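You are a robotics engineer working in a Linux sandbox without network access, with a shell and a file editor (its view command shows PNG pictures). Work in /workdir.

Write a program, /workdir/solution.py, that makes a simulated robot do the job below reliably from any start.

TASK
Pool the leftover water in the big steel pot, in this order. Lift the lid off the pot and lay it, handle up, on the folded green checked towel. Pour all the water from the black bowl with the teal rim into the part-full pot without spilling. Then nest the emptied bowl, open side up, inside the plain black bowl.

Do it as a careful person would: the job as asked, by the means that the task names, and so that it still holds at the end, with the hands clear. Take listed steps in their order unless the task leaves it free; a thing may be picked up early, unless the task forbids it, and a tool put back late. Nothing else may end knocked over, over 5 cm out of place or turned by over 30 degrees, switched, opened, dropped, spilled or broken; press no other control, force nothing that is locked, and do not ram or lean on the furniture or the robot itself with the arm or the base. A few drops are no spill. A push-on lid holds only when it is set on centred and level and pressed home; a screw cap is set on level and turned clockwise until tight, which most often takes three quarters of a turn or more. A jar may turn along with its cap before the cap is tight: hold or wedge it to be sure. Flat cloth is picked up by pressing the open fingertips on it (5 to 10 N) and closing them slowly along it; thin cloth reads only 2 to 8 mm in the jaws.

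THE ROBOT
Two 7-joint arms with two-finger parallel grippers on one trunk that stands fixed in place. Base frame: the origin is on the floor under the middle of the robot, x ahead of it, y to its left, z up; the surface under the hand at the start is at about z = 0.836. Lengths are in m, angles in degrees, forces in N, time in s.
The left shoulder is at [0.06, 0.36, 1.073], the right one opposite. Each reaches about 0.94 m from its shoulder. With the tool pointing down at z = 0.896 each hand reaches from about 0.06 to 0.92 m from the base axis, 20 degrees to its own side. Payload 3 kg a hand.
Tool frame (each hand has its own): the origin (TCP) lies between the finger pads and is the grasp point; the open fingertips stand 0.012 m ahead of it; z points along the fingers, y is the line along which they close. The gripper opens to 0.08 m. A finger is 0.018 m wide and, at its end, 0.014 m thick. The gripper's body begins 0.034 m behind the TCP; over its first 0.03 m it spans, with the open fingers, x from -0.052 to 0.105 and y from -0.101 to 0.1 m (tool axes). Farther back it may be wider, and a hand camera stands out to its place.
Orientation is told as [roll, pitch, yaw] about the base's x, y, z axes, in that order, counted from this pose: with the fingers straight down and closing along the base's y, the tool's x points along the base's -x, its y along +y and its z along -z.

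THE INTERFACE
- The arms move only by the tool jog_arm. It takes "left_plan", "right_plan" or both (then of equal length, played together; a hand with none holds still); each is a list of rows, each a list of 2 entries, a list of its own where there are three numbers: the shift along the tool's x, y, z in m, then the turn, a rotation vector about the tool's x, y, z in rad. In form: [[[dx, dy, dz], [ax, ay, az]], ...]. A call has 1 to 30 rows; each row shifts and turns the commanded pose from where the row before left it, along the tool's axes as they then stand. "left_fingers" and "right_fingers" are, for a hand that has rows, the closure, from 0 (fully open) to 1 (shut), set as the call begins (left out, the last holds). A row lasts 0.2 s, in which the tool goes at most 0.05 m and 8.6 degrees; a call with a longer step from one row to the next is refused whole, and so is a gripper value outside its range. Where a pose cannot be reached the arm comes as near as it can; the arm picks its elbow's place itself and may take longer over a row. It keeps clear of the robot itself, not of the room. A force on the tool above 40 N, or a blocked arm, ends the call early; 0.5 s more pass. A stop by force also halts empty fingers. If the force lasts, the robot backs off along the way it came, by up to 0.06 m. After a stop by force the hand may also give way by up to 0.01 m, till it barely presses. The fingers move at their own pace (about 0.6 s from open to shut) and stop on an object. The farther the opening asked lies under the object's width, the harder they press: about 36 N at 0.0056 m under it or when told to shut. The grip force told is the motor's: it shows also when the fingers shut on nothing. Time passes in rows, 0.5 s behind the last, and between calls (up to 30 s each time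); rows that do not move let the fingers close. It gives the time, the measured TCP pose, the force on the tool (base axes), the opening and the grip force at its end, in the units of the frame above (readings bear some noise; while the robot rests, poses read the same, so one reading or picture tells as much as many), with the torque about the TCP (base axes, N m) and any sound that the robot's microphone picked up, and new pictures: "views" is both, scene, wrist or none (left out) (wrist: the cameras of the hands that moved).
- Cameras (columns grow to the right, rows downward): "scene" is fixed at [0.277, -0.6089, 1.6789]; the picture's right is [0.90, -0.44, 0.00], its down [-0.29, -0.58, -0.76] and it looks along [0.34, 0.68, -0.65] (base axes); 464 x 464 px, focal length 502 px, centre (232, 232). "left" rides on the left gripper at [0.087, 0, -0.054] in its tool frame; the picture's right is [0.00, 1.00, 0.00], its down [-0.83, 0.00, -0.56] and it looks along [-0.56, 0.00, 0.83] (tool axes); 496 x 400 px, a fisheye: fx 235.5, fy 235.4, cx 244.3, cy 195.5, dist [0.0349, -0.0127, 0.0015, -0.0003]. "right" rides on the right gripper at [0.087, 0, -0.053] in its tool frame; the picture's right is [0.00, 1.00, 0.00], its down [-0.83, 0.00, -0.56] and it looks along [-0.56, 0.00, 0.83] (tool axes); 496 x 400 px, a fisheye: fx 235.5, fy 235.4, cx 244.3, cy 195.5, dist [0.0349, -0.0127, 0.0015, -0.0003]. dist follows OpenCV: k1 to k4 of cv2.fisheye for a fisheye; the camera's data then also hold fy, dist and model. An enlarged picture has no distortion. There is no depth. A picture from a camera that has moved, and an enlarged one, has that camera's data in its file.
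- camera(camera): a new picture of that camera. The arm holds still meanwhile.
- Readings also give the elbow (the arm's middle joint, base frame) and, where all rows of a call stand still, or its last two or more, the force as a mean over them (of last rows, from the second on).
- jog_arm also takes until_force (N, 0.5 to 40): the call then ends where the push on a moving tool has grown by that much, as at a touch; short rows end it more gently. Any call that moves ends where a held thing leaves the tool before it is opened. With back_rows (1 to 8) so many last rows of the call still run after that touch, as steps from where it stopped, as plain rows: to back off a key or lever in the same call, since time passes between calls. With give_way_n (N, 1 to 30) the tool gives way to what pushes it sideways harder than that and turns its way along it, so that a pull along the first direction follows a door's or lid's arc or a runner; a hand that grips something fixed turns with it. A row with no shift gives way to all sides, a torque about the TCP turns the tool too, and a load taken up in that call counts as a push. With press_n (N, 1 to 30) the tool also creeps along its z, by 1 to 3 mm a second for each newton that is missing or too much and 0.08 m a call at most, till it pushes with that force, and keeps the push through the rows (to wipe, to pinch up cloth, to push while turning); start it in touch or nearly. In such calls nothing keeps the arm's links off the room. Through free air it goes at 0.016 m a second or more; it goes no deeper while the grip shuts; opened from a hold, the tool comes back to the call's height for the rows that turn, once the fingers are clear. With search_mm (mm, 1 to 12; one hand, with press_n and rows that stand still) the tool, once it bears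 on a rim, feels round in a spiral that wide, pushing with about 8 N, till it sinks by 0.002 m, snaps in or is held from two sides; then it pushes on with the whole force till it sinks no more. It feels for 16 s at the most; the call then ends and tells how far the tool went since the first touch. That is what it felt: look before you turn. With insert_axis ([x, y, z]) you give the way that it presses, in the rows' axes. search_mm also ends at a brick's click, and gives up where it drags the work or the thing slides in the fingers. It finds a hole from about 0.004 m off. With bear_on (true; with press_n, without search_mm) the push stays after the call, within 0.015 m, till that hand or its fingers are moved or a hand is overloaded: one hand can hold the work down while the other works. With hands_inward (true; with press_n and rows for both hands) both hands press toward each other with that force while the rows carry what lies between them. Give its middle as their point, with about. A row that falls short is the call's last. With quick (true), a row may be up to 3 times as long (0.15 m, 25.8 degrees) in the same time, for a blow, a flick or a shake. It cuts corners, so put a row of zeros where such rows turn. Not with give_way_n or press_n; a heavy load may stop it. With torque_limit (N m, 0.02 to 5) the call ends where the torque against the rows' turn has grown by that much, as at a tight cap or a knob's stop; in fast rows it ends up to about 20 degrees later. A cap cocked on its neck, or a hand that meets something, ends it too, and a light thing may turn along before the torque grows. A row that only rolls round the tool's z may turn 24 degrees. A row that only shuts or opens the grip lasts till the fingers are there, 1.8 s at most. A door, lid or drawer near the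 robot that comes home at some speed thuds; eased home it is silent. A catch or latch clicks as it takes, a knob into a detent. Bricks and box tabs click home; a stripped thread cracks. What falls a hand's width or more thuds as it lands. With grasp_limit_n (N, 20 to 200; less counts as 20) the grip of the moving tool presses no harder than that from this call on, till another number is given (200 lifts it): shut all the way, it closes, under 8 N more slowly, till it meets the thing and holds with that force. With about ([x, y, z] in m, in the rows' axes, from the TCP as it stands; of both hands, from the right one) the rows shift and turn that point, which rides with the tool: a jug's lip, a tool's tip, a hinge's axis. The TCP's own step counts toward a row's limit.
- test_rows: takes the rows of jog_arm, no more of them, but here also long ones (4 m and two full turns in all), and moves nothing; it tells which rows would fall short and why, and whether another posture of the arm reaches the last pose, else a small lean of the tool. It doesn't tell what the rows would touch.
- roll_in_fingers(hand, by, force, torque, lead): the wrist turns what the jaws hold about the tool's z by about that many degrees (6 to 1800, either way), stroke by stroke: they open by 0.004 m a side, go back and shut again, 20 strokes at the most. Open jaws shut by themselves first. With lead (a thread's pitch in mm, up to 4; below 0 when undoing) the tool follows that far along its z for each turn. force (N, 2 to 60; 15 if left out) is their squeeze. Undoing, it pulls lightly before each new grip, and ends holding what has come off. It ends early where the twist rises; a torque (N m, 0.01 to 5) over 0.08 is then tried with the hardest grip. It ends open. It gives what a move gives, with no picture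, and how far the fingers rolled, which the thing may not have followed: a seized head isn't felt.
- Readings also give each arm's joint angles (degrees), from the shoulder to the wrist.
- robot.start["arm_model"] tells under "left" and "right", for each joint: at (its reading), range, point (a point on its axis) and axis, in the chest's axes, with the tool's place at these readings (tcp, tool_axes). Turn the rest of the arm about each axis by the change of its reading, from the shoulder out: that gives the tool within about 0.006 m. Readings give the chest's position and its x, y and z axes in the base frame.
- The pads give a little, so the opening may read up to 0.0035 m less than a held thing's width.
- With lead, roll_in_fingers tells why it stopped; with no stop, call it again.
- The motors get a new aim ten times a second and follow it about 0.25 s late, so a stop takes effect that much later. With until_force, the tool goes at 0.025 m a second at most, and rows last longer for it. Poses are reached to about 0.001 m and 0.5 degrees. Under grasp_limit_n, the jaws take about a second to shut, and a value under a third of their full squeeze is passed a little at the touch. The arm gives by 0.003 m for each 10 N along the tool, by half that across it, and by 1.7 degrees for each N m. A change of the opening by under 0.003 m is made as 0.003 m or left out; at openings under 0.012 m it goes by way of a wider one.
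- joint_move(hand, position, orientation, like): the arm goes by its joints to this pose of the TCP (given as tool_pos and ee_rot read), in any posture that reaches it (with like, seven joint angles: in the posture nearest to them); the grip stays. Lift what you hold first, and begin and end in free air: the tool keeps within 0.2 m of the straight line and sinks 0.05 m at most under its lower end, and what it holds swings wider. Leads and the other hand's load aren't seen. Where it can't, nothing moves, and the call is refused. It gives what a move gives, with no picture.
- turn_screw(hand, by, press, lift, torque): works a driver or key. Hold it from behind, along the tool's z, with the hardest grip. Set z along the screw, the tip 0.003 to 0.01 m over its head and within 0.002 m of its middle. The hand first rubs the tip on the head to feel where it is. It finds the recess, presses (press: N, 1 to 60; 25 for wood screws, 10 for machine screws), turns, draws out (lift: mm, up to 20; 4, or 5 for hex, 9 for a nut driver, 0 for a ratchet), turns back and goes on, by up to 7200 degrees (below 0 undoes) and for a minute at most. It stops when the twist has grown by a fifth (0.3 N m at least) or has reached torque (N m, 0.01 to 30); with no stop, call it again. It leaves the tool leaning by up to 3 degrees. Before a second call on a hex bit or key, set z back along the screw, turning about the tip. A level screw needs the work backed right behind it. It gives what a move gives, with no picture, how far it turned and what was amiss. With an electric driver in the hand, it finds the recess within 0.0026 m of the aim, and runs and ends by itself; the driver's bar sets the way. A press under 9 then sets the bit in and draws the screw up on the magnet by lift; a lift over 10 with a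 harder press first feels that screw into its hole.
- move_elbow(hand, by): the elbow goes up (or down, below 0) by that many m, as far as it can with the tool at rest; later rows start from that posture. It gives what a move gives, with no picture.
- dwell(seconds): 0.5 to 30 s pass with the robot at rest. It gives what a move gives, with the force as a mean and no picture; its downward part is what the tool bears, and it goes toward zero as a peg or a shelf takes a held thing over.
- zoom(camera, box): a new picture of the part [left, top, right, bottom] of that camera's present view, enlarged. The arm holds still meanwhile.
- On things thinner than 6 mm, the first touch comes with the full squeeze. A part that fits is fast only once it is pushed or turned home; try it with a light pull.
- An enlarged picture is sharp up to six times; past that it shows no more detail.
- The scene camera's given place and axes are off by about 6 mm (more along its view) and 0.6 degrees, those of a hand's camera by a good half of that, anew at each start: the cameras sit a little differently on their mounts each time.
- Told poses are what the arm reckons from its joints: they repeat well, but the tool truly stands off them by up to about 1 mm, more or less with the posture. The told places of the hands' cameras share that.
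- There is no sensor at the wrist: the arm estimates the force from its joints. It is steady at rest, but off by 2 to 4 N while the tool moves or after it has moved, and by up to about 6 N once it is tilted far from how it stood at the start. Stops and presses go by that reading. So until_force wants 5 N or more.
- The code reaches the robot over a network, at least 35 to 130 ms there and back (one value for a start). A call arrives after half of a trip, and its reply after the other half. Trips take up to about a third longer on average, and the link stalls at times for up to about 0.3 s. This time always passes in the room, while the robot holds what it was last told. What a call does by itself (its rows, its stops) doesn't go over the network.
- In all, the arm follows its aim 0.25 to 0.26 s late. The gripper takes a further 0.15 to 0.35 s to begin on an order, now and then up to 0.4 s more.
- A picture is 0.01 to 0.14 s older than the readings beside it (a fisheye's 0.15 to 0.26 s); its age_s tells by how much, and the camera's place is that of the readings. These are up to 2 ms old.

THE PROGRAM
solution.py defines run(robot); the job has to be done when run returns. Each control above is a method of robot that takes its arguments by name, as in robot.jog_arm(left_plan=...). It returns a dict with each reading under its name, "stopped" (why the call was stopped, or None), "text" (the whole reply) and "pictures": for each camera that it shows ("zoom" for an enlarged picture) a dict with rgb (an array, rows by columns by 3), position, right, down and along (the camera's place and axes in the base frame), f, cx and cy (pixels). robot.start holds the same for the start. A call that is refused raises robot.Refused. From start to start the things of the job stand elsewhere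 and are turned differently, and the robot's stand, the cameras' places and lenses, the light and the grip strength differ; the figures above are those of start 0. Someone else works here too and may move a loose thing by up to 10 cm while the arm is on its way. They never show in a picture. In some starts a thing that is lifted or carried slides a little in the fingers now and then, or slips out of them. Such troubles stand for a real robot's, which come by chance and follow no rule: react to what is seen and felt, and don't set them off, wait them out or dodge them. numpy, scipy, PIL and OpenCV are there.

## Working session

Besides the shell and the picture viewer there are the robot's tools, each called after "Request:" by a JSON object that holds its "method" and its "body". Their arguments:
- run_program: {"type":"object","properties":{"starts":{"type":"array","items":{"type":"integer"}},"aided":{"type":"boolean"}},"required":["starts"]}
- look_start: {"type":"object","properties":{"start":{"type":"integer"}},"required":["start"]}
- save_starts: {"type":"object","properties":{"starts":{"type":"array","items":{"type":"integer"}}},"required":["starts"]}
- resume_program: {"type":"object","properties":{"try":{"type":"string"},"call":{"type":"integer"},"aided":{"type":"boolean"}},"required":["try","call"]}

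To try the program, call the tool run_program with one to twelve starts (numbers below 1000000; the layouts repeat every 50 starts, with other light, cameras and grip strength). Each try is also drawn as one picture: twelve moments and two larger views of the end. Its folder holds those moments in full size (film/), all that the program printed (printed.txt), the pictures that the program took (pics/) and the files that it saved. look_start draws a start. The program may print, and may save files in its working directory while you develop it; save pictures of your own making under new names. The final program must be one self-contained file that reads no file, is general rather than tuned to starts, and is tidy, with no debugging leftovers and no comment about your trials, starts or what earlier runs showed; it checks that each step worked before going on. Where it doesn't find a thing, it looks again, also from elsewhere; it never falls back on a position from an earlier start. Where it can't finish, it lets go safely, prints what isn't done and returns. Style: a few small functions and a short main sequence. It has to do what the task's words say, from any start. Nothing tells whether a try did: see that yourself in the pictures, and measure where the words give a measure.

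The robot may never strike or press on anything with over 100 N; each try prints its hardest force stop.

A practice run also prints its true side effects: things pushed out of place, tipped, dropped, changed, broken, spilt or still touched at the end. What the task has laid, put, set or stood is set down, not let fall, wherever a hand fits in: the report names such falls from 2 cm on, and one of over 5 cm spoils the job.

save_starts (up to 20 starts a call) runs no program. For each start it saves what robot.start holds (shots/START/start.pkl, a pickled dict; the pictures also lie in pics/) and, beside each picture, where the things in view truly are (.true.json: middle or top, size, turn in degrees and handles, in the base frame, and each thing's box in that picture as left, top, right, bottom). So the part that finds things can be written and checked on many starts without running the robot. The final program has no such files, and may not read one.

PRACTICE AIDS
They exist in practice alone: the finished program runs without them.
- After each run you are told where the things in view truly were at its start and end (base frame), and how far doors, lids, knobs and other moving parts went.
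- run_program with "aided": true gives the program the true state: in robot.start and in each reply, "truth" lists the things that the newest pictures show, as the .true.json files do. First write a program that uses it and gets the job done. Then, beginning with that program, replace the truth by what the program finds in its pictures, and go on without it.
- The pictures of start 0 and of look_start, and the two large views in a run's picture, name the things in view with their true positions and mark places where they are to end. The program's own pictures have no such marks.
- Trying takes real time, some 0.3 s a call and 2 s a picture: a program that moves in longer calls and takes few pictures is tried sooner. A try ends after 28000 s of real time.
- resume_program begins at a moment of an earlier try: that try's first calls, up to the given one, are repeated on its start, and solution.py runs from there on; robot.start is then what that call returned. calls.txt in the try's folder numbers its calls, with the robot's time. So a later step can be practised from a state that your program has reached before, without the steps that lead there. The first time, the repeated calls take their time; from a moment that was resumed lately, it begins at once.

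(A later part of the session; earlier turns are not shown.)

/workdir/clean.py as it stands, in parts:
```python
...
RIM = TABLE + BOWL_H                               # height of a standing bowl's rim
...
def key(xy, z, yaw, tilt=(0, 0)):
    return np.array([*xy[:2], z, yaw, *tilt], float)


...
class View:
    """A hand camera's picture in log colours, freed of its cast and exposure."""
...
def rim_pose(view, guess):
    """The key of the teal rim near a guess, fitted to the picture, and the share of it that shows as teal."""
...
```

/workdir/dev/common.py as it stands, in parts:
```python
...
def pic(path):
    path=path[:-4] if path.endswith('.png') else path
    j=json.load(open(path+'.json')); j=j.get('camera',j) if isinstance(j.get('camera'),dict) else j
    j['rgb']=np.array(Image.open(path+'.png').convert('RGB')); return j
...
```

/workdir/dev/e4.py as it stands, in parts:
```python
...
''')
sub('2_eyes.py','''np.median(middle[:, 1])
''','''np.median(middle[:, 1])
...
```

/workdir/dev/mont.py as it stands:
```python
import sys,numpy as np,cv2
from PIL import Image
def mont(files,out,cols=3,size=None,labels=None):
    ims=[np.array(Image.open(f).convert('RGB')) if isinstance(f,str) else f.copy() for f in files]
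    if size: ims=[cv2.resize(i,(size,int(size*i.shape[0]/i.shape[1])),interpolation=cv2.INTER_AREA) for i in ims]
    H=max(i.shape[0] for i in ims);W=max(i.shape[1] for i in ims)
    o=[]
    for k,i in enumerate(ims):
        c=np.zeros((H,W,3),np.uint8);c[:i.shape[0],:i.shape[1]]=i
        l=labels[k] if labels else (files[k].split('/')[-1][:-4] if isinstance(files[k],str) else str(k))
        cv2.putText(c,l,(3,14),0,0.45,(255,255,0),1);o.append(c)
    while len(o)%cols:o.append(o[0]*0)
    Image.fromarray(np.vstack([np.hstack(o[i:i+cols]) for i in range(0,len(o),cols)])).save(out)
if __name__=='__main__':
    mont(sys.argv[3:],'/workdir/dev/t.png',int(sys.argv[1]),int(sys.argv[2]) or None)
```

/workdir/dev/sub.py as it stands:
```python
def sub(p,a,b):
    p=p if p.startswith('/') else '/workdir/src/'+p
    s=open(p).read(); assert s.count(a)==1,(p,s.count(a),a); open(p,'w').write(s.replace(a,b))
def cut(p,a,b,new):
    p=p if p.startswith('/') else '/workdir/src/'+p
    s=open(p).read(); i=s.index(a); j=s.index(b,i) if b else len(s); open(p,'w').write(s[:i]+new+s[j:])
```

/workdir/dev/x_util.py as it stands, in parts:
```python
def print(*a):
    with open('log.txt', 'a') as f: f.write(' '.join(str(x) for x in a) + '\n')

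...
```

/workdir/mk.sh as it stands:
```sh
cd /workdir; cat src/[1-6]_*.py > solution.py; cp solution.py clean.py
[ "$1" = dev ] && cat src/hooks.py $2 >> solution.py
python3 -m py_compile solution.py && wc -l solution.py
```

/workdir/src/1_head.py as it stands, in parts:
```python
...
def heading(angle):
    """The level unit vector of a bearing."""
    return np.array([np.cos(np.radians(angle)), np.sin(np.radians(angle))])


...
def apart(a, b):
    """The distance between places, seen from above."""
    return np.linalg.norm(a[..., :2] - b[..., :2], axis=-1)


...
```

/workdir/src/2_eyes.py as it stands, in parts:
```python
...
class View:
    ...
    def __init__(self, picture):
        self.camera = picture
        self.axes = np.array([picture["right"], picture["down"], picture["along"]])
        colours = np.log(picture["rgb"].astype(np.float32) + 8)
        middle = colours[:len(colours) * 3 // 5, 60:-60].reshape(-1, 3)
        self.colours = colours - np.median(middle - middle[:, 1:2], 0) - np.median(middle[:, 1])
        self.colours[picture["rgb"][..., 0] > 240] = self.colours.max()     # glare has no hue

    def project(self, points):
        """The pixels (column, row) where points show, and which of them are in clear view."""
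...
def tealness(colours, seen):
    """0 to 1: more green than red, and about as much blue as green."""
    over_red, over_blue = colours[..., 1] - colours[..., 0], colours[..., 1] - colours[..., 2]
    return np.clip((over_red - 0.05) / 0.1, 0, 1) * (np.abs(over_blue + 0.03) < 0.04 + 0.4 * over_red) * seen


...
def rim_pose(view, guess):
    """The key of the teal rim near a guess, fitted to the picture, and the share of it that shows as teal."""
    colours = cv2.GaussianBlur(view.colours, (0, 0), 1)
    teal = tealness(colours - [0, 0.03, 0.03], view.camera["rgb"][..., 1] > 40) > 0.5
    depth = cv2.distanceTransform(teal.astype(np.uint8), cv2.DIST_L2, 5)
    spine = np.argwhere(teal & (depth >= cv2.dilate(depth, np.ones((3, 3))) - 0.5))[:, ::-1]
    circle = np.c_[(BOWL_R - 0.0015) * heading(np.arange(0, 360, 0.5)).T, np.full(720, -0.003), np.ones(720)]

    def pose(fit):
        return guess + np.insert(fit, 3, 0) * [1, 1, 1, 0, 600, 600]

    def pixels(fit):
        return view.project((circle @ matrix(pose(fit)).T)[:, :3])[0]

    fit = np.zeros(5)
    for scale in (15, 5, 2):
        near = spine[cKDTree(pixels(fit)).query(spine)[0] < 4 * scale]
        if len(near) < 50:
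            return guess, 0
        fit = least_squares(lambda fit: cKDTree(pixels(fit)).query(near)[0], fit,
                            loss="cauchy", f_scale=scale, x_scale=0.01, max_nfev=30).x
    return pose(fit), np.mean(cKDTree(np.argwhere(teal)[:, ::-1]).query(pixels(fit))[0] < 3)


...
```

Request:
{"method": "run_program", "body": {"starts": [100,101,102,105,116,117,118,119,120,121,122,124]}}

```text
start 100: the program ran to its end; ended at 179 s after 70 calls; force stops 0; side effects: none; picture: runs/033_start100/film.png
truly, at the start (base frame, m): pot lid middle [0.612, -0.068, 1.026], turned -130.0 degrees; folded tea towel middle [0.613, 0.269, 0.844], turned 51.0 degrees; plastic bowl middle [0.363, 0.285, 0.869], turned 5.0 degrees; stock pot middle [0.612, -0.068, 0.942], turned -82.0 degrees; black bowl top [0.493, 0.526, 0.84], turned -26.0 degrees; plastic bowl middle [0.493, 0.526, 0.869], turned -26.0 degrees
truly, at the end (base frame, m): pot lid middle [0.61, 0.267, 0.87], turned -30.0 degrees; plastic bowl middle [0.493, 0.526, 0.883], turned 81.0 degrees; stock pot middle [0.612, -0.068, 0.942], turned -82.0 degrees; black bowl top [0.495, 0.522, 0.84], turned -28.0 degrees; plastic bowl middle [0.495, 0.522, 0.869], turned -28.0 degrees

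start 101: the program ran to its end; ended at 184 s after 69 calls; force stops 0; side effects: none; picture: runs/033_start101/film.png
truly, at the start (base frame, m): pot lid middle [0.562, -0.168, 1.026], turned -130.0 degrees; folded tea towel middle [0.63, 0.141, 0.844], turned 169.0 degrees; plastic bowl middle [0.282, 0.092, 0.869], turned 94.0 degrees; stock pot middle [0.562, -0.168, 0.942], turned -82.0 degrees; black bowl top [0.314, 0.329, 0.84], turned 166.0 degrees
truly, at the end (base frame, m): pot lid middle [0.624, 0.141, 0.87], turned 0.0 degrees; plastic bowl middle [0.309, 0.327, 0.877], turned 99.0 degrees; stock pot middle [0.562, -0.168, 0.942], turned -82.0 degrees; black bowl top [0.309, 0.326, 0.84], turned 167.0 degrees; plastic bowl middle [0.309, 0.326, 0.869], turned 167.0 degrees

start 102: the program ran to its end; ended at 181 s after 69 calls; force stops 0; side effects: none; picture: runs/033_start102/film.png
truly, at the start (base frame, m): pot lid middle [0.562, -0.118, 1.026], turned -130.0 degrees; folded tea towel middle [0.708, 0.282, 0.844], turned -10.0 degrees; plastic bowl middle [0.351, 0.182, 0.869], turned 79.0 degrees; stock pot middle [0.562, -0.118, 0.942], turned -82.0 degrees; black bowl top [0.471, 0.512, 0.84], turned 19.0 degrees; plastic bowl middle [0.471, 0.512, 0.869], turned 19.0 degrees
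truly, at the end (base frame, m): pot lid middle [0.665, 0.285, 0.87], turned -15.0 degrees; plastic bowl middle [0.474, 0.512, 0.881], turned 161.0 degrees; stock pot middle [0.562, -0.118, 0.942], turned -82.0 degrees; black bowl top [0.475, 0.511, 0.84], turned 20.0 degrees; plastic bowl middle [0.475, 0.511, 0.869], turned 20.0 degrees

start 105: the program ran to its end; ended at 201 s after 78 calls; force stops 0; side effects: none; picture: runs/033_start105/film.png
truly, at the start (base frame, m): pot lid middle [0.562, -0.218, 1.026], turned -130.0 degrees; folded tea towel middle [0.595, 0.162, 0.844], turned 48.0 degrees; plastic bowl middle [0.281, -0.097, 0.869], turned -95.0 degrees; stock pot middle [0.562, -0.218, 0.942], turned -82.0 degrees; black bowl top [0.297, 0.228, 0.84], turned -37.0 degrees
truly, at the end (base frame, m): pot lid middle [0.597, 0.16, 0.87], turned -120.0 degrees; plastic bowl middle [0.297, 0.231, 0.878], turned 48.0 degrees; stock pot middle [0.562, -0.218, 0.942], turned -82.0 degrees; black bowl top [0.296, 0.232, 0.84], turned -42.0 degrees; rag bag middle [0.62, 0.72, 0.962], turned -70.0 degrees

start 116: the program ran to its end; ended at 188 s after 70 calls; force stops 0; side effects: none; picture: runs/033_start116/film.png
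truly, at the start (base frame, m): pot lid middle [0.562, -0.068, 1.026], turned -130.0 degrees; folded tea towel middle [0.7, 0.377, 0.844], turned -38.0 degrees; plastic bowl middle [0.365, 0.258, 0.869], turned -159.0 degrees; stock pot middle [0.562, -0.068, 0.942], turned -82.0 degrees; black bowl top [0.345, 0.596, 0.84], turned -40.0 degrees
truly, at the end (base frame, m): pot lid middle [0.656, 0.38, 0.87], turned 0.0 degrees; folded tea towel middle [0.7, 0.377, 0.844], turned -38.0 degrees; plastic bowl middle [0.347, 0.595, 0.879], turned -102.0 degrees; stock pot middle [0.562, -0.068, 0.942], turned -82.0 degrees; black bowl top [0.348, 0.593, 0.84], turned -34.0 degrees; plastic bowl middle [0.348, 0.593, 0.869], turned -34.0 degrees

start 117: the program ran to its end; ended at 195 s after 71 calls; force stops 0; side effects: none; picture: runs/033_start117/film.png
truly, at the start (base frame, m): pot lid middle [0.612, -0.118, 1.026], turned -130.0 degrees; folded tea towel middle [0.615, 0.312, 0.844], turned -64.0 degrees; plastic bowl middle [0.357, -0.065, 0.869], turned -82.0 degrees; stock pot middle [0.612, -0.118, 0.942], turned -82.0 degrees; black bowl top [0.33, 0.467, 0.84], turned 108.0 degrees
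truly, at the end (base frame, m): pot lid middle [0.612, 0.301, 0.87], turned 15.0 degrees; plastic bowl middle [0.333, 0.462, 0.88], turned -70.0 degrees; stock pot middle [0.612, -0.118, 0.942], turned -82.0 degrees; black bowl top [0.332, 0.459, 0.84], turned 110.0 degrees; plastic bowl middle [0.332, 0.459, 0.869], turned 110.0 degrees

start 118: the program ran to its end; ended at 267 s after 89 calls; force stops 0; side effects: none; picture: runs/033_start118/film.png
truly, at the start (base frame, m): pot lid middle [0.562, -0.068, 1.026], turned -130.0 degrees; folded tea towel middle [0.674, 0.349, 0.844], turned 84.0 degrees; plastic bowl middle [0.291, 0.081, 0.869], turned 13.0 degrees; stock pot middle [0.562, -0.068, 0.942], turned -82.0 degrees; black bowl top [0.412, 0.318, 0.84], turned -35.0 degrees
truly, at the end (base frame, m): pot lid middle [0.646, 0.336, 0.87], turned 15.0 degrees; plastic bowl middle [0.412, 0.327, 0.877], turned -102.0 degrees; stock pot middle [0.562, -0.068, 0.942], turned -82.0 degrees; black bowl top [0.412, 0.327, 0.84], turned -34.0 degrees; plastic bowl middle [0.412, 0.327, 0.869], turned -34.0 degrees
Setback: the bowl does not sit level in the black one

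start 119: the program ran to its end; ended at 187 s after 70 calls; force stops 0; side effects: none; picture: runs/033_start119/film.png
truly, at the start (base frame, m): pot lid middle [0.562, -0.168, 1.026], turned -130.0 degrees; folded tea towel middle [0.599, 0.137, 0.844], turned 103.0 degrees; plastic bowl middle [0.299, 0.134, 0.869], turned 4.0 degrees; stock pot middle [0.562, -0.168, 0.942], turned -82.0 degrees; black bowl top [0.444, 0.402, 0.84], turned -111.0 degrees
truly, at the end (base frame, m): pot lid middle [0.604, 0.136, 0.87], turned 0.0 degrees; plastic bowl middle [0.444, 0.398, 0.882], turned 57.0 degrees; stock pot middle [0.562, -0.168, 0.942], turned -82.0 degrees; black bowl top [0.444, 0.397, 0.84], turned -110.0 degrees; plastic bowl middle [0.444, 0.397, 0.869], turned -110.0 degrees

start 120: the program ran to its end; ended at 187 s after 70 calls; force stops 0; side effects: none; picture: runs/033_start120/film.png
truly, at the start (base frame, m): pot lid middle [0.562, -0.168, 1.026], turned -130.0 degrees; folded tea towel middle [0.664, 0.388, 0.844], turned -13.0 degrees; plastic bowl middle [0.341, 0.196, 0.869], turned -77.0 degrees; stock pot middle [0.562, -0.168, 0.942], turned -82.0 degrees; black bowl top [0.357, 0.468, 0.84], turned 41.0 degrees; plastic bowl middle [0.357, 0.468, 0.869], turned 41.0 degrees
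truly, at the end (base frame, m): pot lid middle [0.648, 0.387, 0.87], turned 0.0 degrees; plastic bowl middle [0.357, 0.464, 0.882], turned -41.0 degrees; stock pot middle [0.562, -0.168, 0.942], turned -82.0 degrees; black bowl top [0.356, 0.462, 0.84], turned 42.0 degrees; plastic bowl middle [0.356, 0.462, 0.869], turned 42.0 degrees

start 121: the program ran to its end; ended at 262 s after 86 calls; force stops 0; side effects: none; picture: runs/033_start121/film.png
truly, at the start (base frame, m): pot lid middle [0.562, -0.118, 1.026], turned -130.0 degrees; folded tea towel middle [0.688, 0.407, 0.844], turned 43.0 degrees; plastic bowl middle [0.32, 0.08, 0.869], turned -90.0 degrees; stock pot middle [0.562, -0.118, 0.942], turned -82.0 degrees; black bowl top [0.375, 0.467, 0.84], turned -158.0 degrees; plastic bowl middle [0.375, 0.467, 0.869], turned -158.0 degrees
truly, at the end (base frame, m): pot lid middle [0.659, 0.411, 0.87], turned 0.0 degrees; plastic bowl middle [0.376, 0.465, 0.881], turned -11.0 degrees; stock pot middle [0.562, -0.118, 0.942], turned -82.0 degrees; black bowl top [0.376, 0.464, 0.84], turned -157.0 degrees; plastic bowl middle [0.376, 0.464, 0.869], turned -157.0 degrees
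Setback: the bowl does not sit level in the black one

start 122: the program ran to its end; ended at 281 s after 87 calls; force stops 0; side effects: none; picture: runs/033_start122/film.png
truly, at the start (base frame, m): pot lid middle [0.562, -0.218, 1.026], turned -130.0 degrees; folded tea towel middle [0.525, 0.184, 0.844], turned -22.0 degrees; plastic bowl middle [0.287, 0.068, 0.869], turned -99.0 degrees; stock pot middle [0.562, -0.218, 0.942], turned -82.0 degrees; black bowl top [0.324, 0.285, 0.84], turned 91.0 degrees
truly, at the end (base frame, m): pot lid middle [0.525, 0.177, 0.87], turned -105.0 degrees; plastic bowl middle [0.32, 0.282, 0.878], turned -65.0 degrees; stock pot middle [0.562, -0.218, 0.942], turned -82.0 degrees; black bowl top [0.319, 0.282, 0.84], turned 92.0 degrees; rag bag middle [0.62, 0.72, 0.962], turned -70.0 degrees
Setback: the bowl does not sit level in the black one

start 124: the program ran to its end; ended at 195 s after 72 calls; force stops 0; side effects: none; picture: runs/033_start124/film.png
truly, at the start (base frame, m): pot lid middle [0.562, -0.168, 1.026], turned -130.0 degrees; folded tea towel middle [0.658, 0.234, 0.844], turned -1.0 degrees; plastic bowl middle [0.31, -0.102, 0.869], turned 89.0 degrees; stock pot middle [0.562, -0.168, 0.942], turned -82.0 degrees; black bowl top [0.291, 0.24, 0.84], turned -150.0 degrees
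truly, at the end (base frame, m): pot lid middle [0.658, 0.241, 0.87], turned 30.0 degrees; plastic bowl middle [0.282, 0.246, 0.877], turned 7.0 degrees; stock pot middle [0.562, -0.168, 0.942], turned -82.0 degrees; black bowl top [0.282, 0.246, 0.84], turned -150.0 degrees
```

```bash
cd /workdir && for s in 118 121 122; do ls runs/033_start$s/pics | grep png | tr '\n' ' '; echo; done; sed -n '60,90p' runs/033_start118/calls.txt | tr '\n' ';'
```

```text
000_left.png 000_right.png 000_scene.png 001_left.png 002_right.png 006_left.png 008_left.png 014_left.png 030_left.png 035_left.png 038_left.png 058_right.png 062_left.png 068_left.png 072_left.png 074_left.png 081_left.png 090_left.png 093_left.png 094_right.png 098_left.png 100_left.png 103_left.png 106_left.png 109_left.png 112_left.png 
000_left.png 000_right.png 000_scene.png 001_left.png 002_right.png 006_left.png 008_left.png 014_left.png 029_left.png 034_left.png 037_left.png 056_right.png 060_left.png 066_left.png 069_left.png 071_left.png 078_left.png 086_left.png 090_left.png 091_right.png 094_left.png 096_left.png 099_left.png 102_left.png 105_left.png 108_left.png 
000_left.png 000_right.png 000_scene.png 001_left.png 002_right.png 006_left.png 008_left.png 014_right.png 029_right.png 035_left.png 037_left.png 057_right.png 061_left.png 067_left.png 070_left.png 072_left.png 079_left.png 087_left.png 091_left.png 092_right.png 095_left.png 097_left.png 100_left.png 103_left.png 106_left.png 109_left.png 
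60 163.9 s jog_arm;61 164.9 s jog_arm;62 166.1 s jog_arm;63 166.1 s camera;64 168.1 s jog_arm;65 170.7 s jog_arm;66 171.8 s jog_arm;67 174.4 s jog_arm;68 176.0 s jog_arm;69 179.0 s jog_arm;70 179.1 s camera;71 185.9 s jog_arm;72 186.9 s jog_arm;73 187.0 s camera;74 187.1 s camera;75 188.2 s jog_arm;76 190.5 s jog_arm;77 190.5 s camera;78 194.0 s jog_arm;79 194.1 s camera;80 214.6 s jog_arm;81 214.7 s camera;82 227.7 s jog_arm;83 227.8 s camera;84 244.1 s jog_arm;85 244.2 s camera;86 260.1 s jog_arm;87 260.2 s camera;88 265.8 s jog_arm;89 266.8 s jog_arm;
```

```bash
cd /workdir && python3 dev/mont.py 3 0 runs/033_start118/pics/090_left.png runs/033_start121/pics/086_left.png runs/033_start122/pics/087_left.png runs/033_start118/pics/112_left.png runs/033_start121/pics/108_left.png runs/033_start122/pics/109_left.png
```

```text
(no output)
```

View /workdir/dev/t.png

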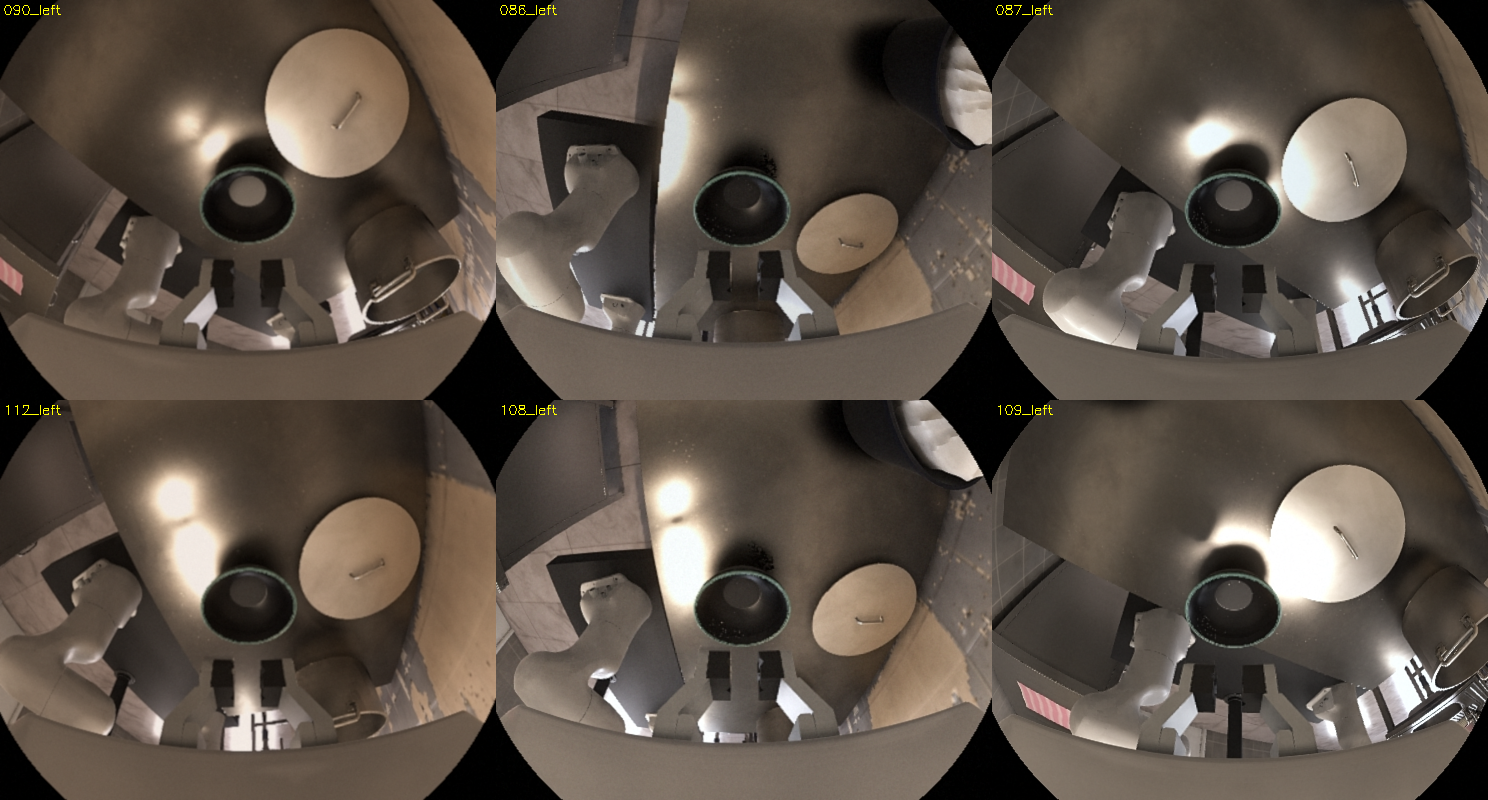

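```bash
cd /workdir/dev && cat > t_final.py <<'E'
import sys,glob,re; sys.path.insert(0,'/workdir/dev')
from common import *
exec(open('/workdir/clean.py').read())
np.set_printoptions(precision=1,suppress=True,linewidth=200)
def watch_pics(d):
    out=[]
    for f in sorted(glob.glob(d+'/pics/*.png'))[10:]:
        p=pic(f)
        if 'dist' in p and abs(p['position'][2]-(RIM+0.27+0.054))<0.006 and abs(p['along'][2]+0.83)<0.03: out.append((f,p))
    return out
if __name__=='__main__':
  for d in sorted(sum([glob.glob(f'/workdir/runs/{a}_start*') for a in sys.argv[1:]],[])):
    for f,p in watch_pics(d):
        h=np.array(p['along'][:2]); h/=np.linalg.norm(h)
        g=key(np.array(p['position'][:2])+h*(0.17+0.087),RIM+0.01,0)
        pose,shown=rim_pose(View(p),g)
        print(d[-12:],f[-12:],'%.2f'%shown,(pose-g)*[1000,1000,1000,1,1,1],'tilt %.1f'%np.hypot(*pose[4:]))
E
python3 t_final.py 033 032
```

```text
032_start111 085_left.png 1.00 [-2.  -3.4 -0.9  0.   0.4  0.9] tilt 1.0
/032_start53 087_left.png 1.00 [-2.1 -0.8  1.3  0.   0.1  0.8] tilt 0.8
/032_start54 088_left.png 1.00 [-3.4  0.6 11.6  0.   1.4 -2.4] tilt 2.8
/032_start56 089_left.png 1.00 [-4.2 -0.4 -1.9  0.   2.1 -0. ] tilt 2.1
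/032_start57 087_left.png 1.00 [-5.6  0.4  3.2  0.  -0.7 -0.3] tilt 0.8
/032_start58 088_left.png 1.00 [-7.2  1.8  6.7  0.   5.8  1.3] tilt 5.9
/032_start59 088_left.png 1.00 [-0.7  8.5  4.5  0.   4.2 -3.6] tilt 5.5
/032_start60 088_left.png 1.00 [-5.7  3.3 -0.3  0.   0.5 -0.2] tilt 0.5
/032_start61 085_left.png 1.00 [-2.  -3.  -0.8  0.   1.3 -1. ] tilt 1.6
/032_start62 087_left.png 0.97 [-3.2  4.4 -0.4  0.   0.8  0.5] tilt 1.0
/032_start63 089_left.png 0.97 [-4.2  0.9  8.9  0.  -0.3 -2.4] tilt 2.4
/032_start64 087_left.png 1.00 [-4.   4.4  3.7  0.   1.1  0.4] tilt 1.2
033_start100 088_left.png 1.00 [-0.6  3.   8.2  0.   5.   3.7] tilt 6.2
033_start101 087_left.png 0.99 [-3.7 -0.3 -3.8  0.   0.4 -0.2] tilt 0.4
033_start102 086_left.png 1.00 [ 2.6 -0.7  7.5  0.   1.1  0.7] tilt 1.3
033_start105 096_left.png 1.00 [-4.4 -1.3  8.   0.  -1.  -2. ] tilt 2.3
033_start116 087_left.png 1.00 [1.8 6.1 1.5 0.  1.7 2.7] tilt 3.2
033_start117 089_left.png 1.00 [-9.3 -2.3  3.5  0.   5.  -1. ] tilt 5.1
033_start118 090_left.png 1.00 [  8.3   0.1 -11.    0.    1.2   0.3] tilt 1.2
033_start118 112_left.png 1.00 [  7.7   2.1 -11.3   0.    0.5   0.2] tilt 0.6
033_start119 087_left.png 1.00 [ 2.4 -0.2  6.9  0.   1.6 -0.3] tilt 1.6
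033_start120 089_left.png 0.98 [-0.6 -4.3  5.7  0.   3.4 -0.6] tilt 3.4
033_start121 086_left.png 0.61 [-36.9  60.4  72.3   0.   15.   -7.2] tilt 16.7
033_start121 108_left.png 0.98 [ 2.   2.5 -3.6  0.   1.6  0.3] tilt 1.6
033_start122 087_left.png 0.72 [77.6 46.1 86.   0.  21.2  6.2] tilt 22.1
033_start122 109_left.png 1.00 [-3.8  5.3 -3.1  0.   0.  -1.4] tilt 1.4
033_start124 089_left.png 1.00 [-7.1  4.9 -0.6  0.  -0.9  0.3] tilt 1.0
```

```bash
cd /workdir/dev && cat > t_mask.py <<'E'
from t_final import *
from mont import mont
ims=[]
for f in sys.argv[1:]:
    p=pic(f); view=View(p)
    colours = cv2.GaussianBlur(view.colours, (0, 0), 1)
    teal = tealness(colours - [0, 0.03, 0.03], view.camera["rgb"][..., 1] > 40) > 0.5
    im=p['rgb'].copy(); im[teal]=(255,0,255); ims.append(im)
mont(ims,'/workdir/dev/t.png',3)
E
python3 t_mask.py ../runs/033_start118/pics/090_left.png ../runs/033_start121/pics/086_left.png ../runs/033_start122/pics/087_left.png ../runs/033_start118/pics/062_left.png ../runs/033_start121/pics/060_left.png ../runs/033_start122/pics/079_left.png
```

```text
(no output)
```

View /workdir/dev/t.png

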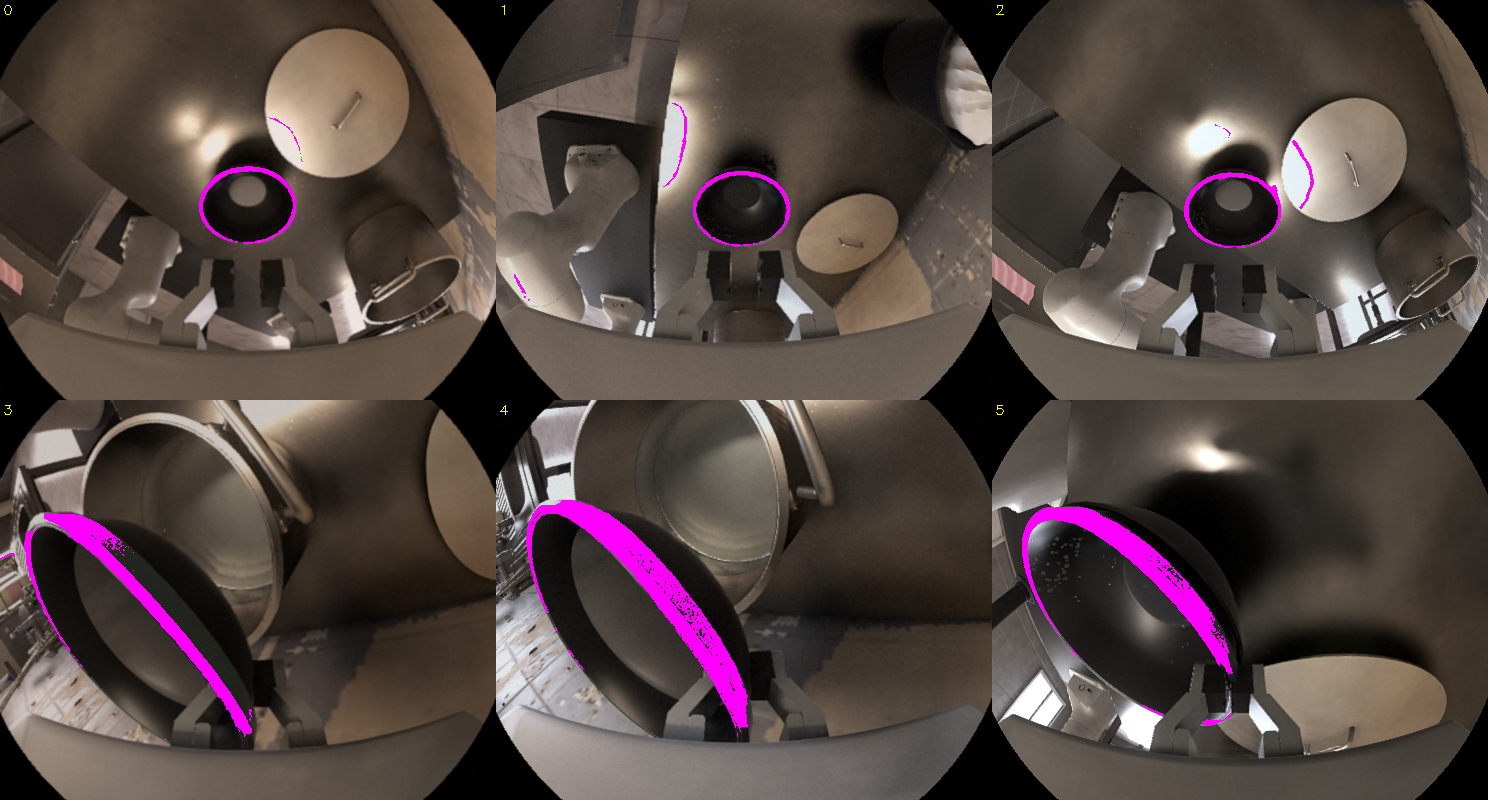

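```bash
cd /workdir/dev && cat > t_vals.py <<'E'
from t_final import *
for d in sorted(glob.glob('/workdir/runs/03[23]_start*')):
    for f,p in watch_pics(d)[:1]:
        view=View(p)
        h=np.array(p['along'][:2]); h/=np.linalg.norm(h)
        c=np.r_[np.array(p['position'][:2])+h*(0.17+0.087),RIM+0.01]
        uv=view.project(c[None])[0][0]
        colours = cv2.GaussianBlur(view.colours, (0, 0), 1)
        teal = tealness(colours - [0, 0.03, 0.03], view.camera["rgb"][..., 1] > 40) > 0.5
        ij=np.argwhere(teal); near=np.linalg.norm((ij[:,::-1]-uv)/[52,44],axis=1)<1.08
        R=p['rgb'][teal][:,0]
        print(d[-8:],'rim R',np.percentile(R[near],[5,50,95,99]),'other n',(~near).sum(),np.percentile(R[~near],[5,25,50,95]) if (~near).sum()>5 else '')
E
python3 t_vals.py
```

```text
start111 rim R [41.3 66.  91.  95.5] other n 28 [74.  76.  78.5 83.7]
_start53 rim R [ 40.   69.  106.5 125.3] other n 6 [234.2 235.2 236.  238. ]
_start54 rim R [ 45.   85.  113.  144.9] other n 0 
_start56 rim R [ 43.   89.  126.  191.9] other n 0 
_start57 rim R [ 41.   80.  118.  136.5] other n 0 
_start58 rim R [ 39.8  68.   92.2 114. ] other n 0 
_start59 rim R [ 40.8  88.  114.  121.9] other n 7 [ 45.9  48.5  57.  102. ]
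_start60 rim R [ 41.  74.  96. 106.] other n 126 [ 38.  58. 227. 231.]
_start61 rim R [ 39.8  85.  131.2 150.2] other n 307 [ 38.3  60.   74.  107. ]
_start62 rim R [ 44.  88. 120. 127.] other n 3 
_start63 rim R [ 40.  79. 106. 111.] other n 0 
_start64 rim R [ 41.  80. 103. 111.] other n 2 
start100 rim R [ 39.  80. 127. 144.] other n 0 
start101 rim R [ 42.  97. 136. 158.] other n 0 
start102 rim R [ 39.   77.  123.4 140. ] other n 10 [ 85.6 104.8 133.5 218.8]
start105 rim R [ 40.  70. 112. 124.] other n 3 
start116 rim R [ 39.6  80.  119.  152. ] other n 0 
start117 rim R [ 42.  98. 136. 148.] other n 0 
start118 rim R [ 43.  79. 108. 116.] other n 403 [ 42.   62.   77.  236.9]
start119 rim R [ 40.   90.  131.  142.8] other n 0 
start120 rim R [ 44.   86.  122.8 191.8] other n 0 
start121 rim R [ 41.   77.5 108.  119. ] other n 286 [214. 215. 216. 220.]
start122 rim R [ 43.   83.  146.3 234. ] other n 264 [229. 229. 230. 237.]
start124 rim R [ 39.  72. 106. 126.] other n 0 
```

```bash
cd /workdir && cp clean.py dev/clean_033.py && cd dev && python3 - <<'E'
from sub import *
Y='2_eyes.py'
sub(Y,'''        self.colours[picture["rgb"][..., 0] > 240] = self.colours.max()     # glare has no hue
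''','''        glare = picture["rgb"][..., 0] > 190     # the hue of what is nearly white is not to be trusted
        self.colours[glare] = self.colours[glare].mean(-1, keepdims=True)
''')
sub(Y,'''    for scale in (15, 5, 2):
''','''    for scale in np.ptp(pixels(fit), axis=0).max() * np.array([0.06, 0.02, 0.008]):
''')
E
cd .. && bash mk.sh && cd dev && cat > t_reg.py <<'E'
import sys,glob; sys.path.insert(0,'/workdir/dev')
from common import *
from multiprocessing import Pool
O={}; N={}
exec(open('/workdir/dev/clean_033.py').read(),O); exec(open('/workdir/clean.py').read(),N)
np.set_printoptions(precision=0,suppress=True,linewidth=200)
def job(d):
    out=[]
    for f in sorted(glob.glob(d+'/pics/*.png'))[10:]:
        p=pic(f)
        if 'dist' not in p: continue
        # tool pose from the camera's axes
        y=np.array(p['right']); dn=np.array(p['down']); al=np.array(p['along'])
        x=-0.83*dn-0.56*al; z=-0.56*dn+0.83*al; x/=np.linalg.norm(x); z/=np.linalg.norm(z)
        T=np.eye(4); T[:3,:3]=np.c_[x,y,z]; T[:3,3]=p['position']-T[:3,:3]@[0.087,0,-0.054]
        gs=[O['as_key'](T@np.linalg.inv(O['astride'](O['POURING'],fl))) for fl in (-90,90)]
        g=min(gs,key=lambda g:np.hypot(*g[4:]))
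        if np.hypot(*g[4:])>13: continue
        if g[2]<0.95: g=g-[0,0,0.016,0,0,0]
        a,sa=O['rim_pose'](O['View'](p),g); b,sb=N['rim_pose'](N['View'](p),g)
        if max(sa,sb)>0.3 and np.linalg.norm(a[:3]-g[:3])<0.03:
            s=[1000,1000,1000,0,1,1]
            out.append(f"{d[-8:]} {f[-12:]} z{g[2]:.2f} {sa:.2f} {sb:.2f} {(a-g)*s} d {(b-a)*s}")
    return out
if __name__=='__main__':
    with Pool(8) as P:
        for o in P.map(job,sorted(glob.glob('/workdir/runs/033_start*'))): print('\n'.join(o))
E
python3 t_reg.py | cut -c1-130; python3 t_final.py 033 | cut -c1-100
```

```text
948 solution.py
start100 061_left.png z1.14 0.66 0.65 [-3. -0.  1.  0. -2.  4.] d [ 0. -0.  0.  0. -0. -0.]
start100 068_left.png z1.14 0.68 0.67 [-3. -0.  3.  0. -3.  4.] d [ 0. -0. -0.  0. -0.  0.]
start100 071_left.png z1.13 0.75 0.74 [-3. -0.  3.  0. -3.  4.] d [ 0.  0. -0.  0. -0.  0.]
start100 073_left.png z1.01 0.73 0.73 [-3. -0.  3.  0. -3.  4.] d [ 0. -0. -0.  0. -0.  0.]
start101 061_left.png z1.14 0.57 0.57 [ 5. -4. -7.  0. -1.  2.] d [ 0. -0. -0.  0. -0.  0.]
start101 067_left.png z1.14 0.59 0.59 [ 5. -3. -5.  0. -1.  3.] d [ 0. -0. -0.  0. -0.  0.]
start101 070_left.png z1.14 0.45 0.45 [ 0. -6. -4.  0. -1.  3.] d [-0. -0.  0.  0. -0.  0.]
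start101 072_left.png z1.02 0.50 0.50 [-1. -6. -8.  0.  2.  3.] d [ 0.  0. -0.  0.  0.  0.]
start101 079_left.png z0.92 0.75 0.75 [-3. -5. -9.  0.  3.  8.] d [-0. -0. -0.  0. -0. -0.]
start102 060_left.png z1.14 0.61 0.57 [-7.  2.  2.  0. -1.  1.] d [-0.  0.  0.  0. -0. -0.]
start102 066_left.png z1.13 0.66 0.66 [-8.  2.  3.  0. -1.  2.] d [ 1. -0.  0.  0. -0.  0.]
start102 069_left.png z1.13 0.67 0.65 [-8. -1.  4.  0. -1.  2.] d [-0.  0.  0.  0.  0. -0.]
start102 071_left.png z1.01 0.62 0.61 [-7. -1.  4.  0. -1.  2.] d [-0.  0.  0.  0. -0. -0.]
start102 078_left.png z0.92 0.83 0.83 [-8. -5.  3.  0. -2.  4.] d [ 0. -0. -0.  0. -0.  0.]
start105 060_left.png z1.14 0.55 0.55 [-2.  9.  5.  0. -0.  4.] d [-0. -0. -0.  0. -0.  0.]
start105 066_left.png z1.13 0.60 0.60 [-2.  9.  6.  0.  1.  5.] d [ 0. -0.  0.  0.  0. -0.]
start105 070_left.png z1.13 0.62 0.62 [-1. -9.  6.  0.  1.  5.] d [ 0. -0.  0.  0. -0.  0.]
start105 072_left.png z1.01 0.77 0.77 [-1. -9.  6.  0.  1.  5.] d [0. 0. 0. 0. 0. 0.]
start105 075_left.png z1.13 0.73 0.73 [ 2. -9.  5.  0.  1.  5.] d [ 0.  0.  0.  0. -0.  0.]
start105 077_left.png z1.01 0.77 0.77 [ 2. -9.  5.  0.  1.  5.] d [ 0.  0. -0.  0.  0.  0.]
start105 079_left.png z1.13 0.73 0.73 [ 1. -9.  5.  0.  1.  5.] d [ 0.  0. -0.  0. -0.  0.]
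start105 081_left.png z1.01 0.77 0.77 [ 2. -9.  5.  0.  1.  5.] d [ 0.  0. -0.  0.  0. -0.]
start116 061_left.png z1.14 0.66 0.65 [-6.  1. -1.  0. -2.  2.] d [ 0.  1.  0.  0. -0. -0.]
start116 067_left.png z1.14 0.67 0.63 [-5.  1.  1.  0. -1.  5.] d [ 0.  0.  0.  0. -0. -0.]
start116 070_left.png z1.14 0.81 0.81 [-4. -2.  2.  0. -2.  4.] d [-0.  0.  0.  0.  0. -0.]
start116 072_left.png z1.01 0.80 0.80 [-4. -2.  2.  0. -2.  4.] d [-0.  0.  0.  0. -0. -0.]
start117 063_left.png z1.14 0.64 0.62 [  6. -12.  -6.   0.  -2.  -2.] d [-0.  1.  0.  0.  0. -0.]
start117 069_left.png z1.14 0.62 0.61 [  6. -12.  -5.   0.  -1.  -0.] d [-0.  0.  0.  0.  0. -0.]
start117 072_left.png z1.14 0.68 0.66 [  6. -11.  -4.   0.  -2.  -0.] d [ 0.  1.  0.  0. -0. -0.]
start117 074_left.png z1.02 0.64 0.64 [  6. -10.  -4.   0.  -1.  -0.] d [ 0. -1. -0.  0. -0.  0.]
start117 081_left.png z0.92 0.91 0.91 [  6. -11.  -0.   0.  -3.   5.] d [ 0. -0. -0.  0. -0.  0.]
start118 062_left.png z1.13 0.55 0.54 [ 4. -4. -5.  0.  1. -1.] d [ 0.  0.  0.  0. -0. -0.]
start118 068_left.png z1.14 0.63 0.63 [  4. -11. -10.   0.   2.   5.] d [ 0. -0. -0.  0. -0.  0.]
start118 072_left.png z1.15 0.69 0.69 [-8.  3. -6.  0.  0.  2.] d [ 0. -1.  1.  0.  0. -0.]
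start118 074_left.png z1.02 0.60 0.61 [-7.  1. -6.  0.  1.  2.] d [-0.  1. -0.  0. -0.  0.]
start118 081_left.png z0.92 0.71 0.71 [ -7.   4. -14.   0.   3.   5.] d [ 0. -0.  0.  0.  0. -0.]
start119 061_left.png z1.14 0.61 0.61 [-8.  5.  4.  0. -1.  5.] d [ 1. -0. -0.  0. -0.  0.]
start119 067_left.png z1.13 0.65 0.64 [-7.  5.  5.  0. -1.  6.] d [ 0. -0. -0.  0. -0.  0.]
start119 070_left.png z1.13 0.66 0.66 [-9.  3.  5.  0. -1.  6.] d [-0. -0. -0.  0.  0.  0.]
start119 072_left.png z1.01 0.65 0.65 [-8.  3.  5.  0. -1.  6.] d [-0.  0.  0.  0. -0. -0.]
start120 062_left.png z1.13 0.58 0.59 [ 3. -2. -5.  0.  3.  8.] d [ 0. -0. -0.  0. -0.  0.]
start120 069_left.png z1.14 0.65 0.65 [ 4.  1. -1.  0.  0.  7.] d [ 0. -0. -0.  0.  0.  0.]
start120 072_left.png z1.14 0.70 0.68 [ 3.  2.  1.  0. -1.  5.] d [-0.  0.  0.  0. -0. -0.]
start120 074_left.png z1.01 0.67 0.67 [ 3. -1. -2.  0. -0.  7.] d [-0.  0.  0.  0. -0. -0.]
start121 060_left.png z1.13 0.61 0.62 [  3. -10. -15.   0.   1.   3.] d [ 0. -0. -0.  0.  0.  0.]
start121 066_left.png z1.15 0.66 0.66 [  3.  -6. -10.   0.  -1.   1.] d [ 0. -0. -0.  0. -0. -0.]
start121 069_left.png z1.15 0.66 0.66 [  4.  -5. -10.   0.  -1.   1.] d [-0.  0.  0.  0. -0. -0.]
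start121 071_left.png z1.02 0.65 0.66 [  4.  -5. -10.   0.  -1.   1.] d [-0.  0.  0.  0. -0. -0.]
start121 078_left.png z0.92 0.79 0.79 [ 5. -5. -9.  0. -1.  5.] d [ 0. -0. -0.  0. -0.  0.]
start122 061_left.png z1.13 0.61 0.59 [  7. -12.  -6.   0.   0.  -0.] d [-0.  0.  0.  0. -0. -0.]
start122 067_left.png z1.14 0.62 0.61 [  6. -12.  -4.   0.   0.   1.] d [-0. -0. -0.  0.  0. -0.]
start122 070_left.png z1.14 0.50 0.50 [ -5. -11.  -3.   0.  -0.   1.] d [-1. -0. -0.  0.  0.  0.]
start122 072_left.png z1.02 0.46 0.45 [ -3. -10.  -1.   0.  -1.   1.] d [ 0. -0.  0.  0. -0. -0.]
start122 079_left.png z0.92 0.69 0.69 [ -5. -10.  -6.   0.   4.   6.] d [ 0.  0.  0.  0.  0. -0.]
start124 063_left.png z1.14 0.59 0.59 [ 3. -4. -5.  0. -0.  3.] d [ 0.  0.  0.  0. -0. -0.]
start124 069_left.png z1.14 0.60 0.60 [ 4. -2. -3.  0.  0.  4.] d [-0.  0.  0.  0. -0. -0.]
start124 072_left.png z1.14 0.65 0.65 [-2. -5. -2.  0. -0.  4.] d [ 0. -0.  0.  0.  0. -0.]
start124 074_left.png z1.01 0.72 0.72 [-1. -5. -2.  0. -0.  4.] d [-0.  0. -0.  0. -0.  0.]
start124 081_left.png z0.92 0.88 0.88 [-2. -4.  4.  0. -2.  4.] d [-0.  0. -0.  0. -0.  0.]
033_start100 088_left.png 1.00 [-0.7  3.   8.3  0.   5.   3.7] tilt 6.2
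033_start101 087_left.png 0.99 [-4.  -0.4 -4.2  0.   0.2 -0.2] tilt 0.3
033_start102 086_left.png 1.00 [ 2.6 -0.7  7.5  0.   1.1  0.6] tilt 1.3
033_start105 096_left.png 1.00 [-4.3 -1.2  7.7  0.  -0.9 -2. ] tilt 2.3
033_start116 087_left.png 1.00 [1.9 6.  1.3 0.  1.7 2.7] tilt 3.1
033_start117 089_left.png 1.00 [-9.2 -2.5  3.4  0.   5.  -0.9] tilt 5.1
033_start118 090_left.png 1.00 [  8.3   0.  -11.    0.    1.1   0.3] tilt 1.1
033_start118 112_left.png 1.00 [  7.9   1.3 -12.2   0.    0.3   0.5] tilt 0.6
033_start119 087_left.png 1.00 [ 2.4 -0.1  7.1  0.   1.6 -0.2] tilt 1.6
033_start120 089_left.png 0.98 [-0.2 -5.2  4.6  0.   3.1 -0.4] tilt 3.1
033_start121 086_left.png 0.98 [ 1.1  2.3 -2.9  0.   1.5  0.8] tilt 1.7
033_start121 108_left.png 0.98 [ 2.2  1.9 -4.5  0.   1.3  0.3] tilt 1.3
033_start122 087_left.png 1.00 [-4.3  5.7 -2.3  0.   0.6 -1.4] tilt 1.5
033_start122 109_left.png 1.00 [-3.9  5.3 -3.2  0.   0.  -1.4] tilt 1.4
033_start124 089_left.png 1.00 [-7.   5.  -0.4  0.  -0.8  0.2] tilt 0.8
```

```bash
cd /workdir/dev && cat > t_f2.py <<'E'
from t_final import *
rng=np.random.default_rng(0)
for d in sorted(glob.glob('/workdir/runs/03[23]_start*')):
    f,p=watch_pics(d)[0]; v=View(p)
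    h=np.array(p['along'][:2]); h/=np.linalg.norm(h)
    g=key(np.array(p['position'][:2])+h*(0.17+0.087),RIM+0.01,0)
    p0,_=rim_pose(v,g); bad=0
    for a in range(0,360,45):
        q,s=rim_pose(v,key(p0[:2]+0.022*heading(a),g[2],0)); bad+= s<0.8 or apart(q,p0)>0.005
    print(d[-3:],bad,end=' | ')
E
python3 t_f2.py; cd ..; python3 dev/mont.py 3 0 runs/033_start105/pics/0{70,72,77}_left.png
```

```text
111 0 | t53 0 | t54 0 | t56 0 | t57 0 | t58 0 | t59 0 | t60 0 | t61 0 | t62 0 | t63 0 | t64 0 | 100 0 | 101 0 | 102 0 | 105 0 | 116 0 | 117 0 | 118 0 | 119 0 | 120 0 | 121 0 | 122 0 | 124 0 | 
```

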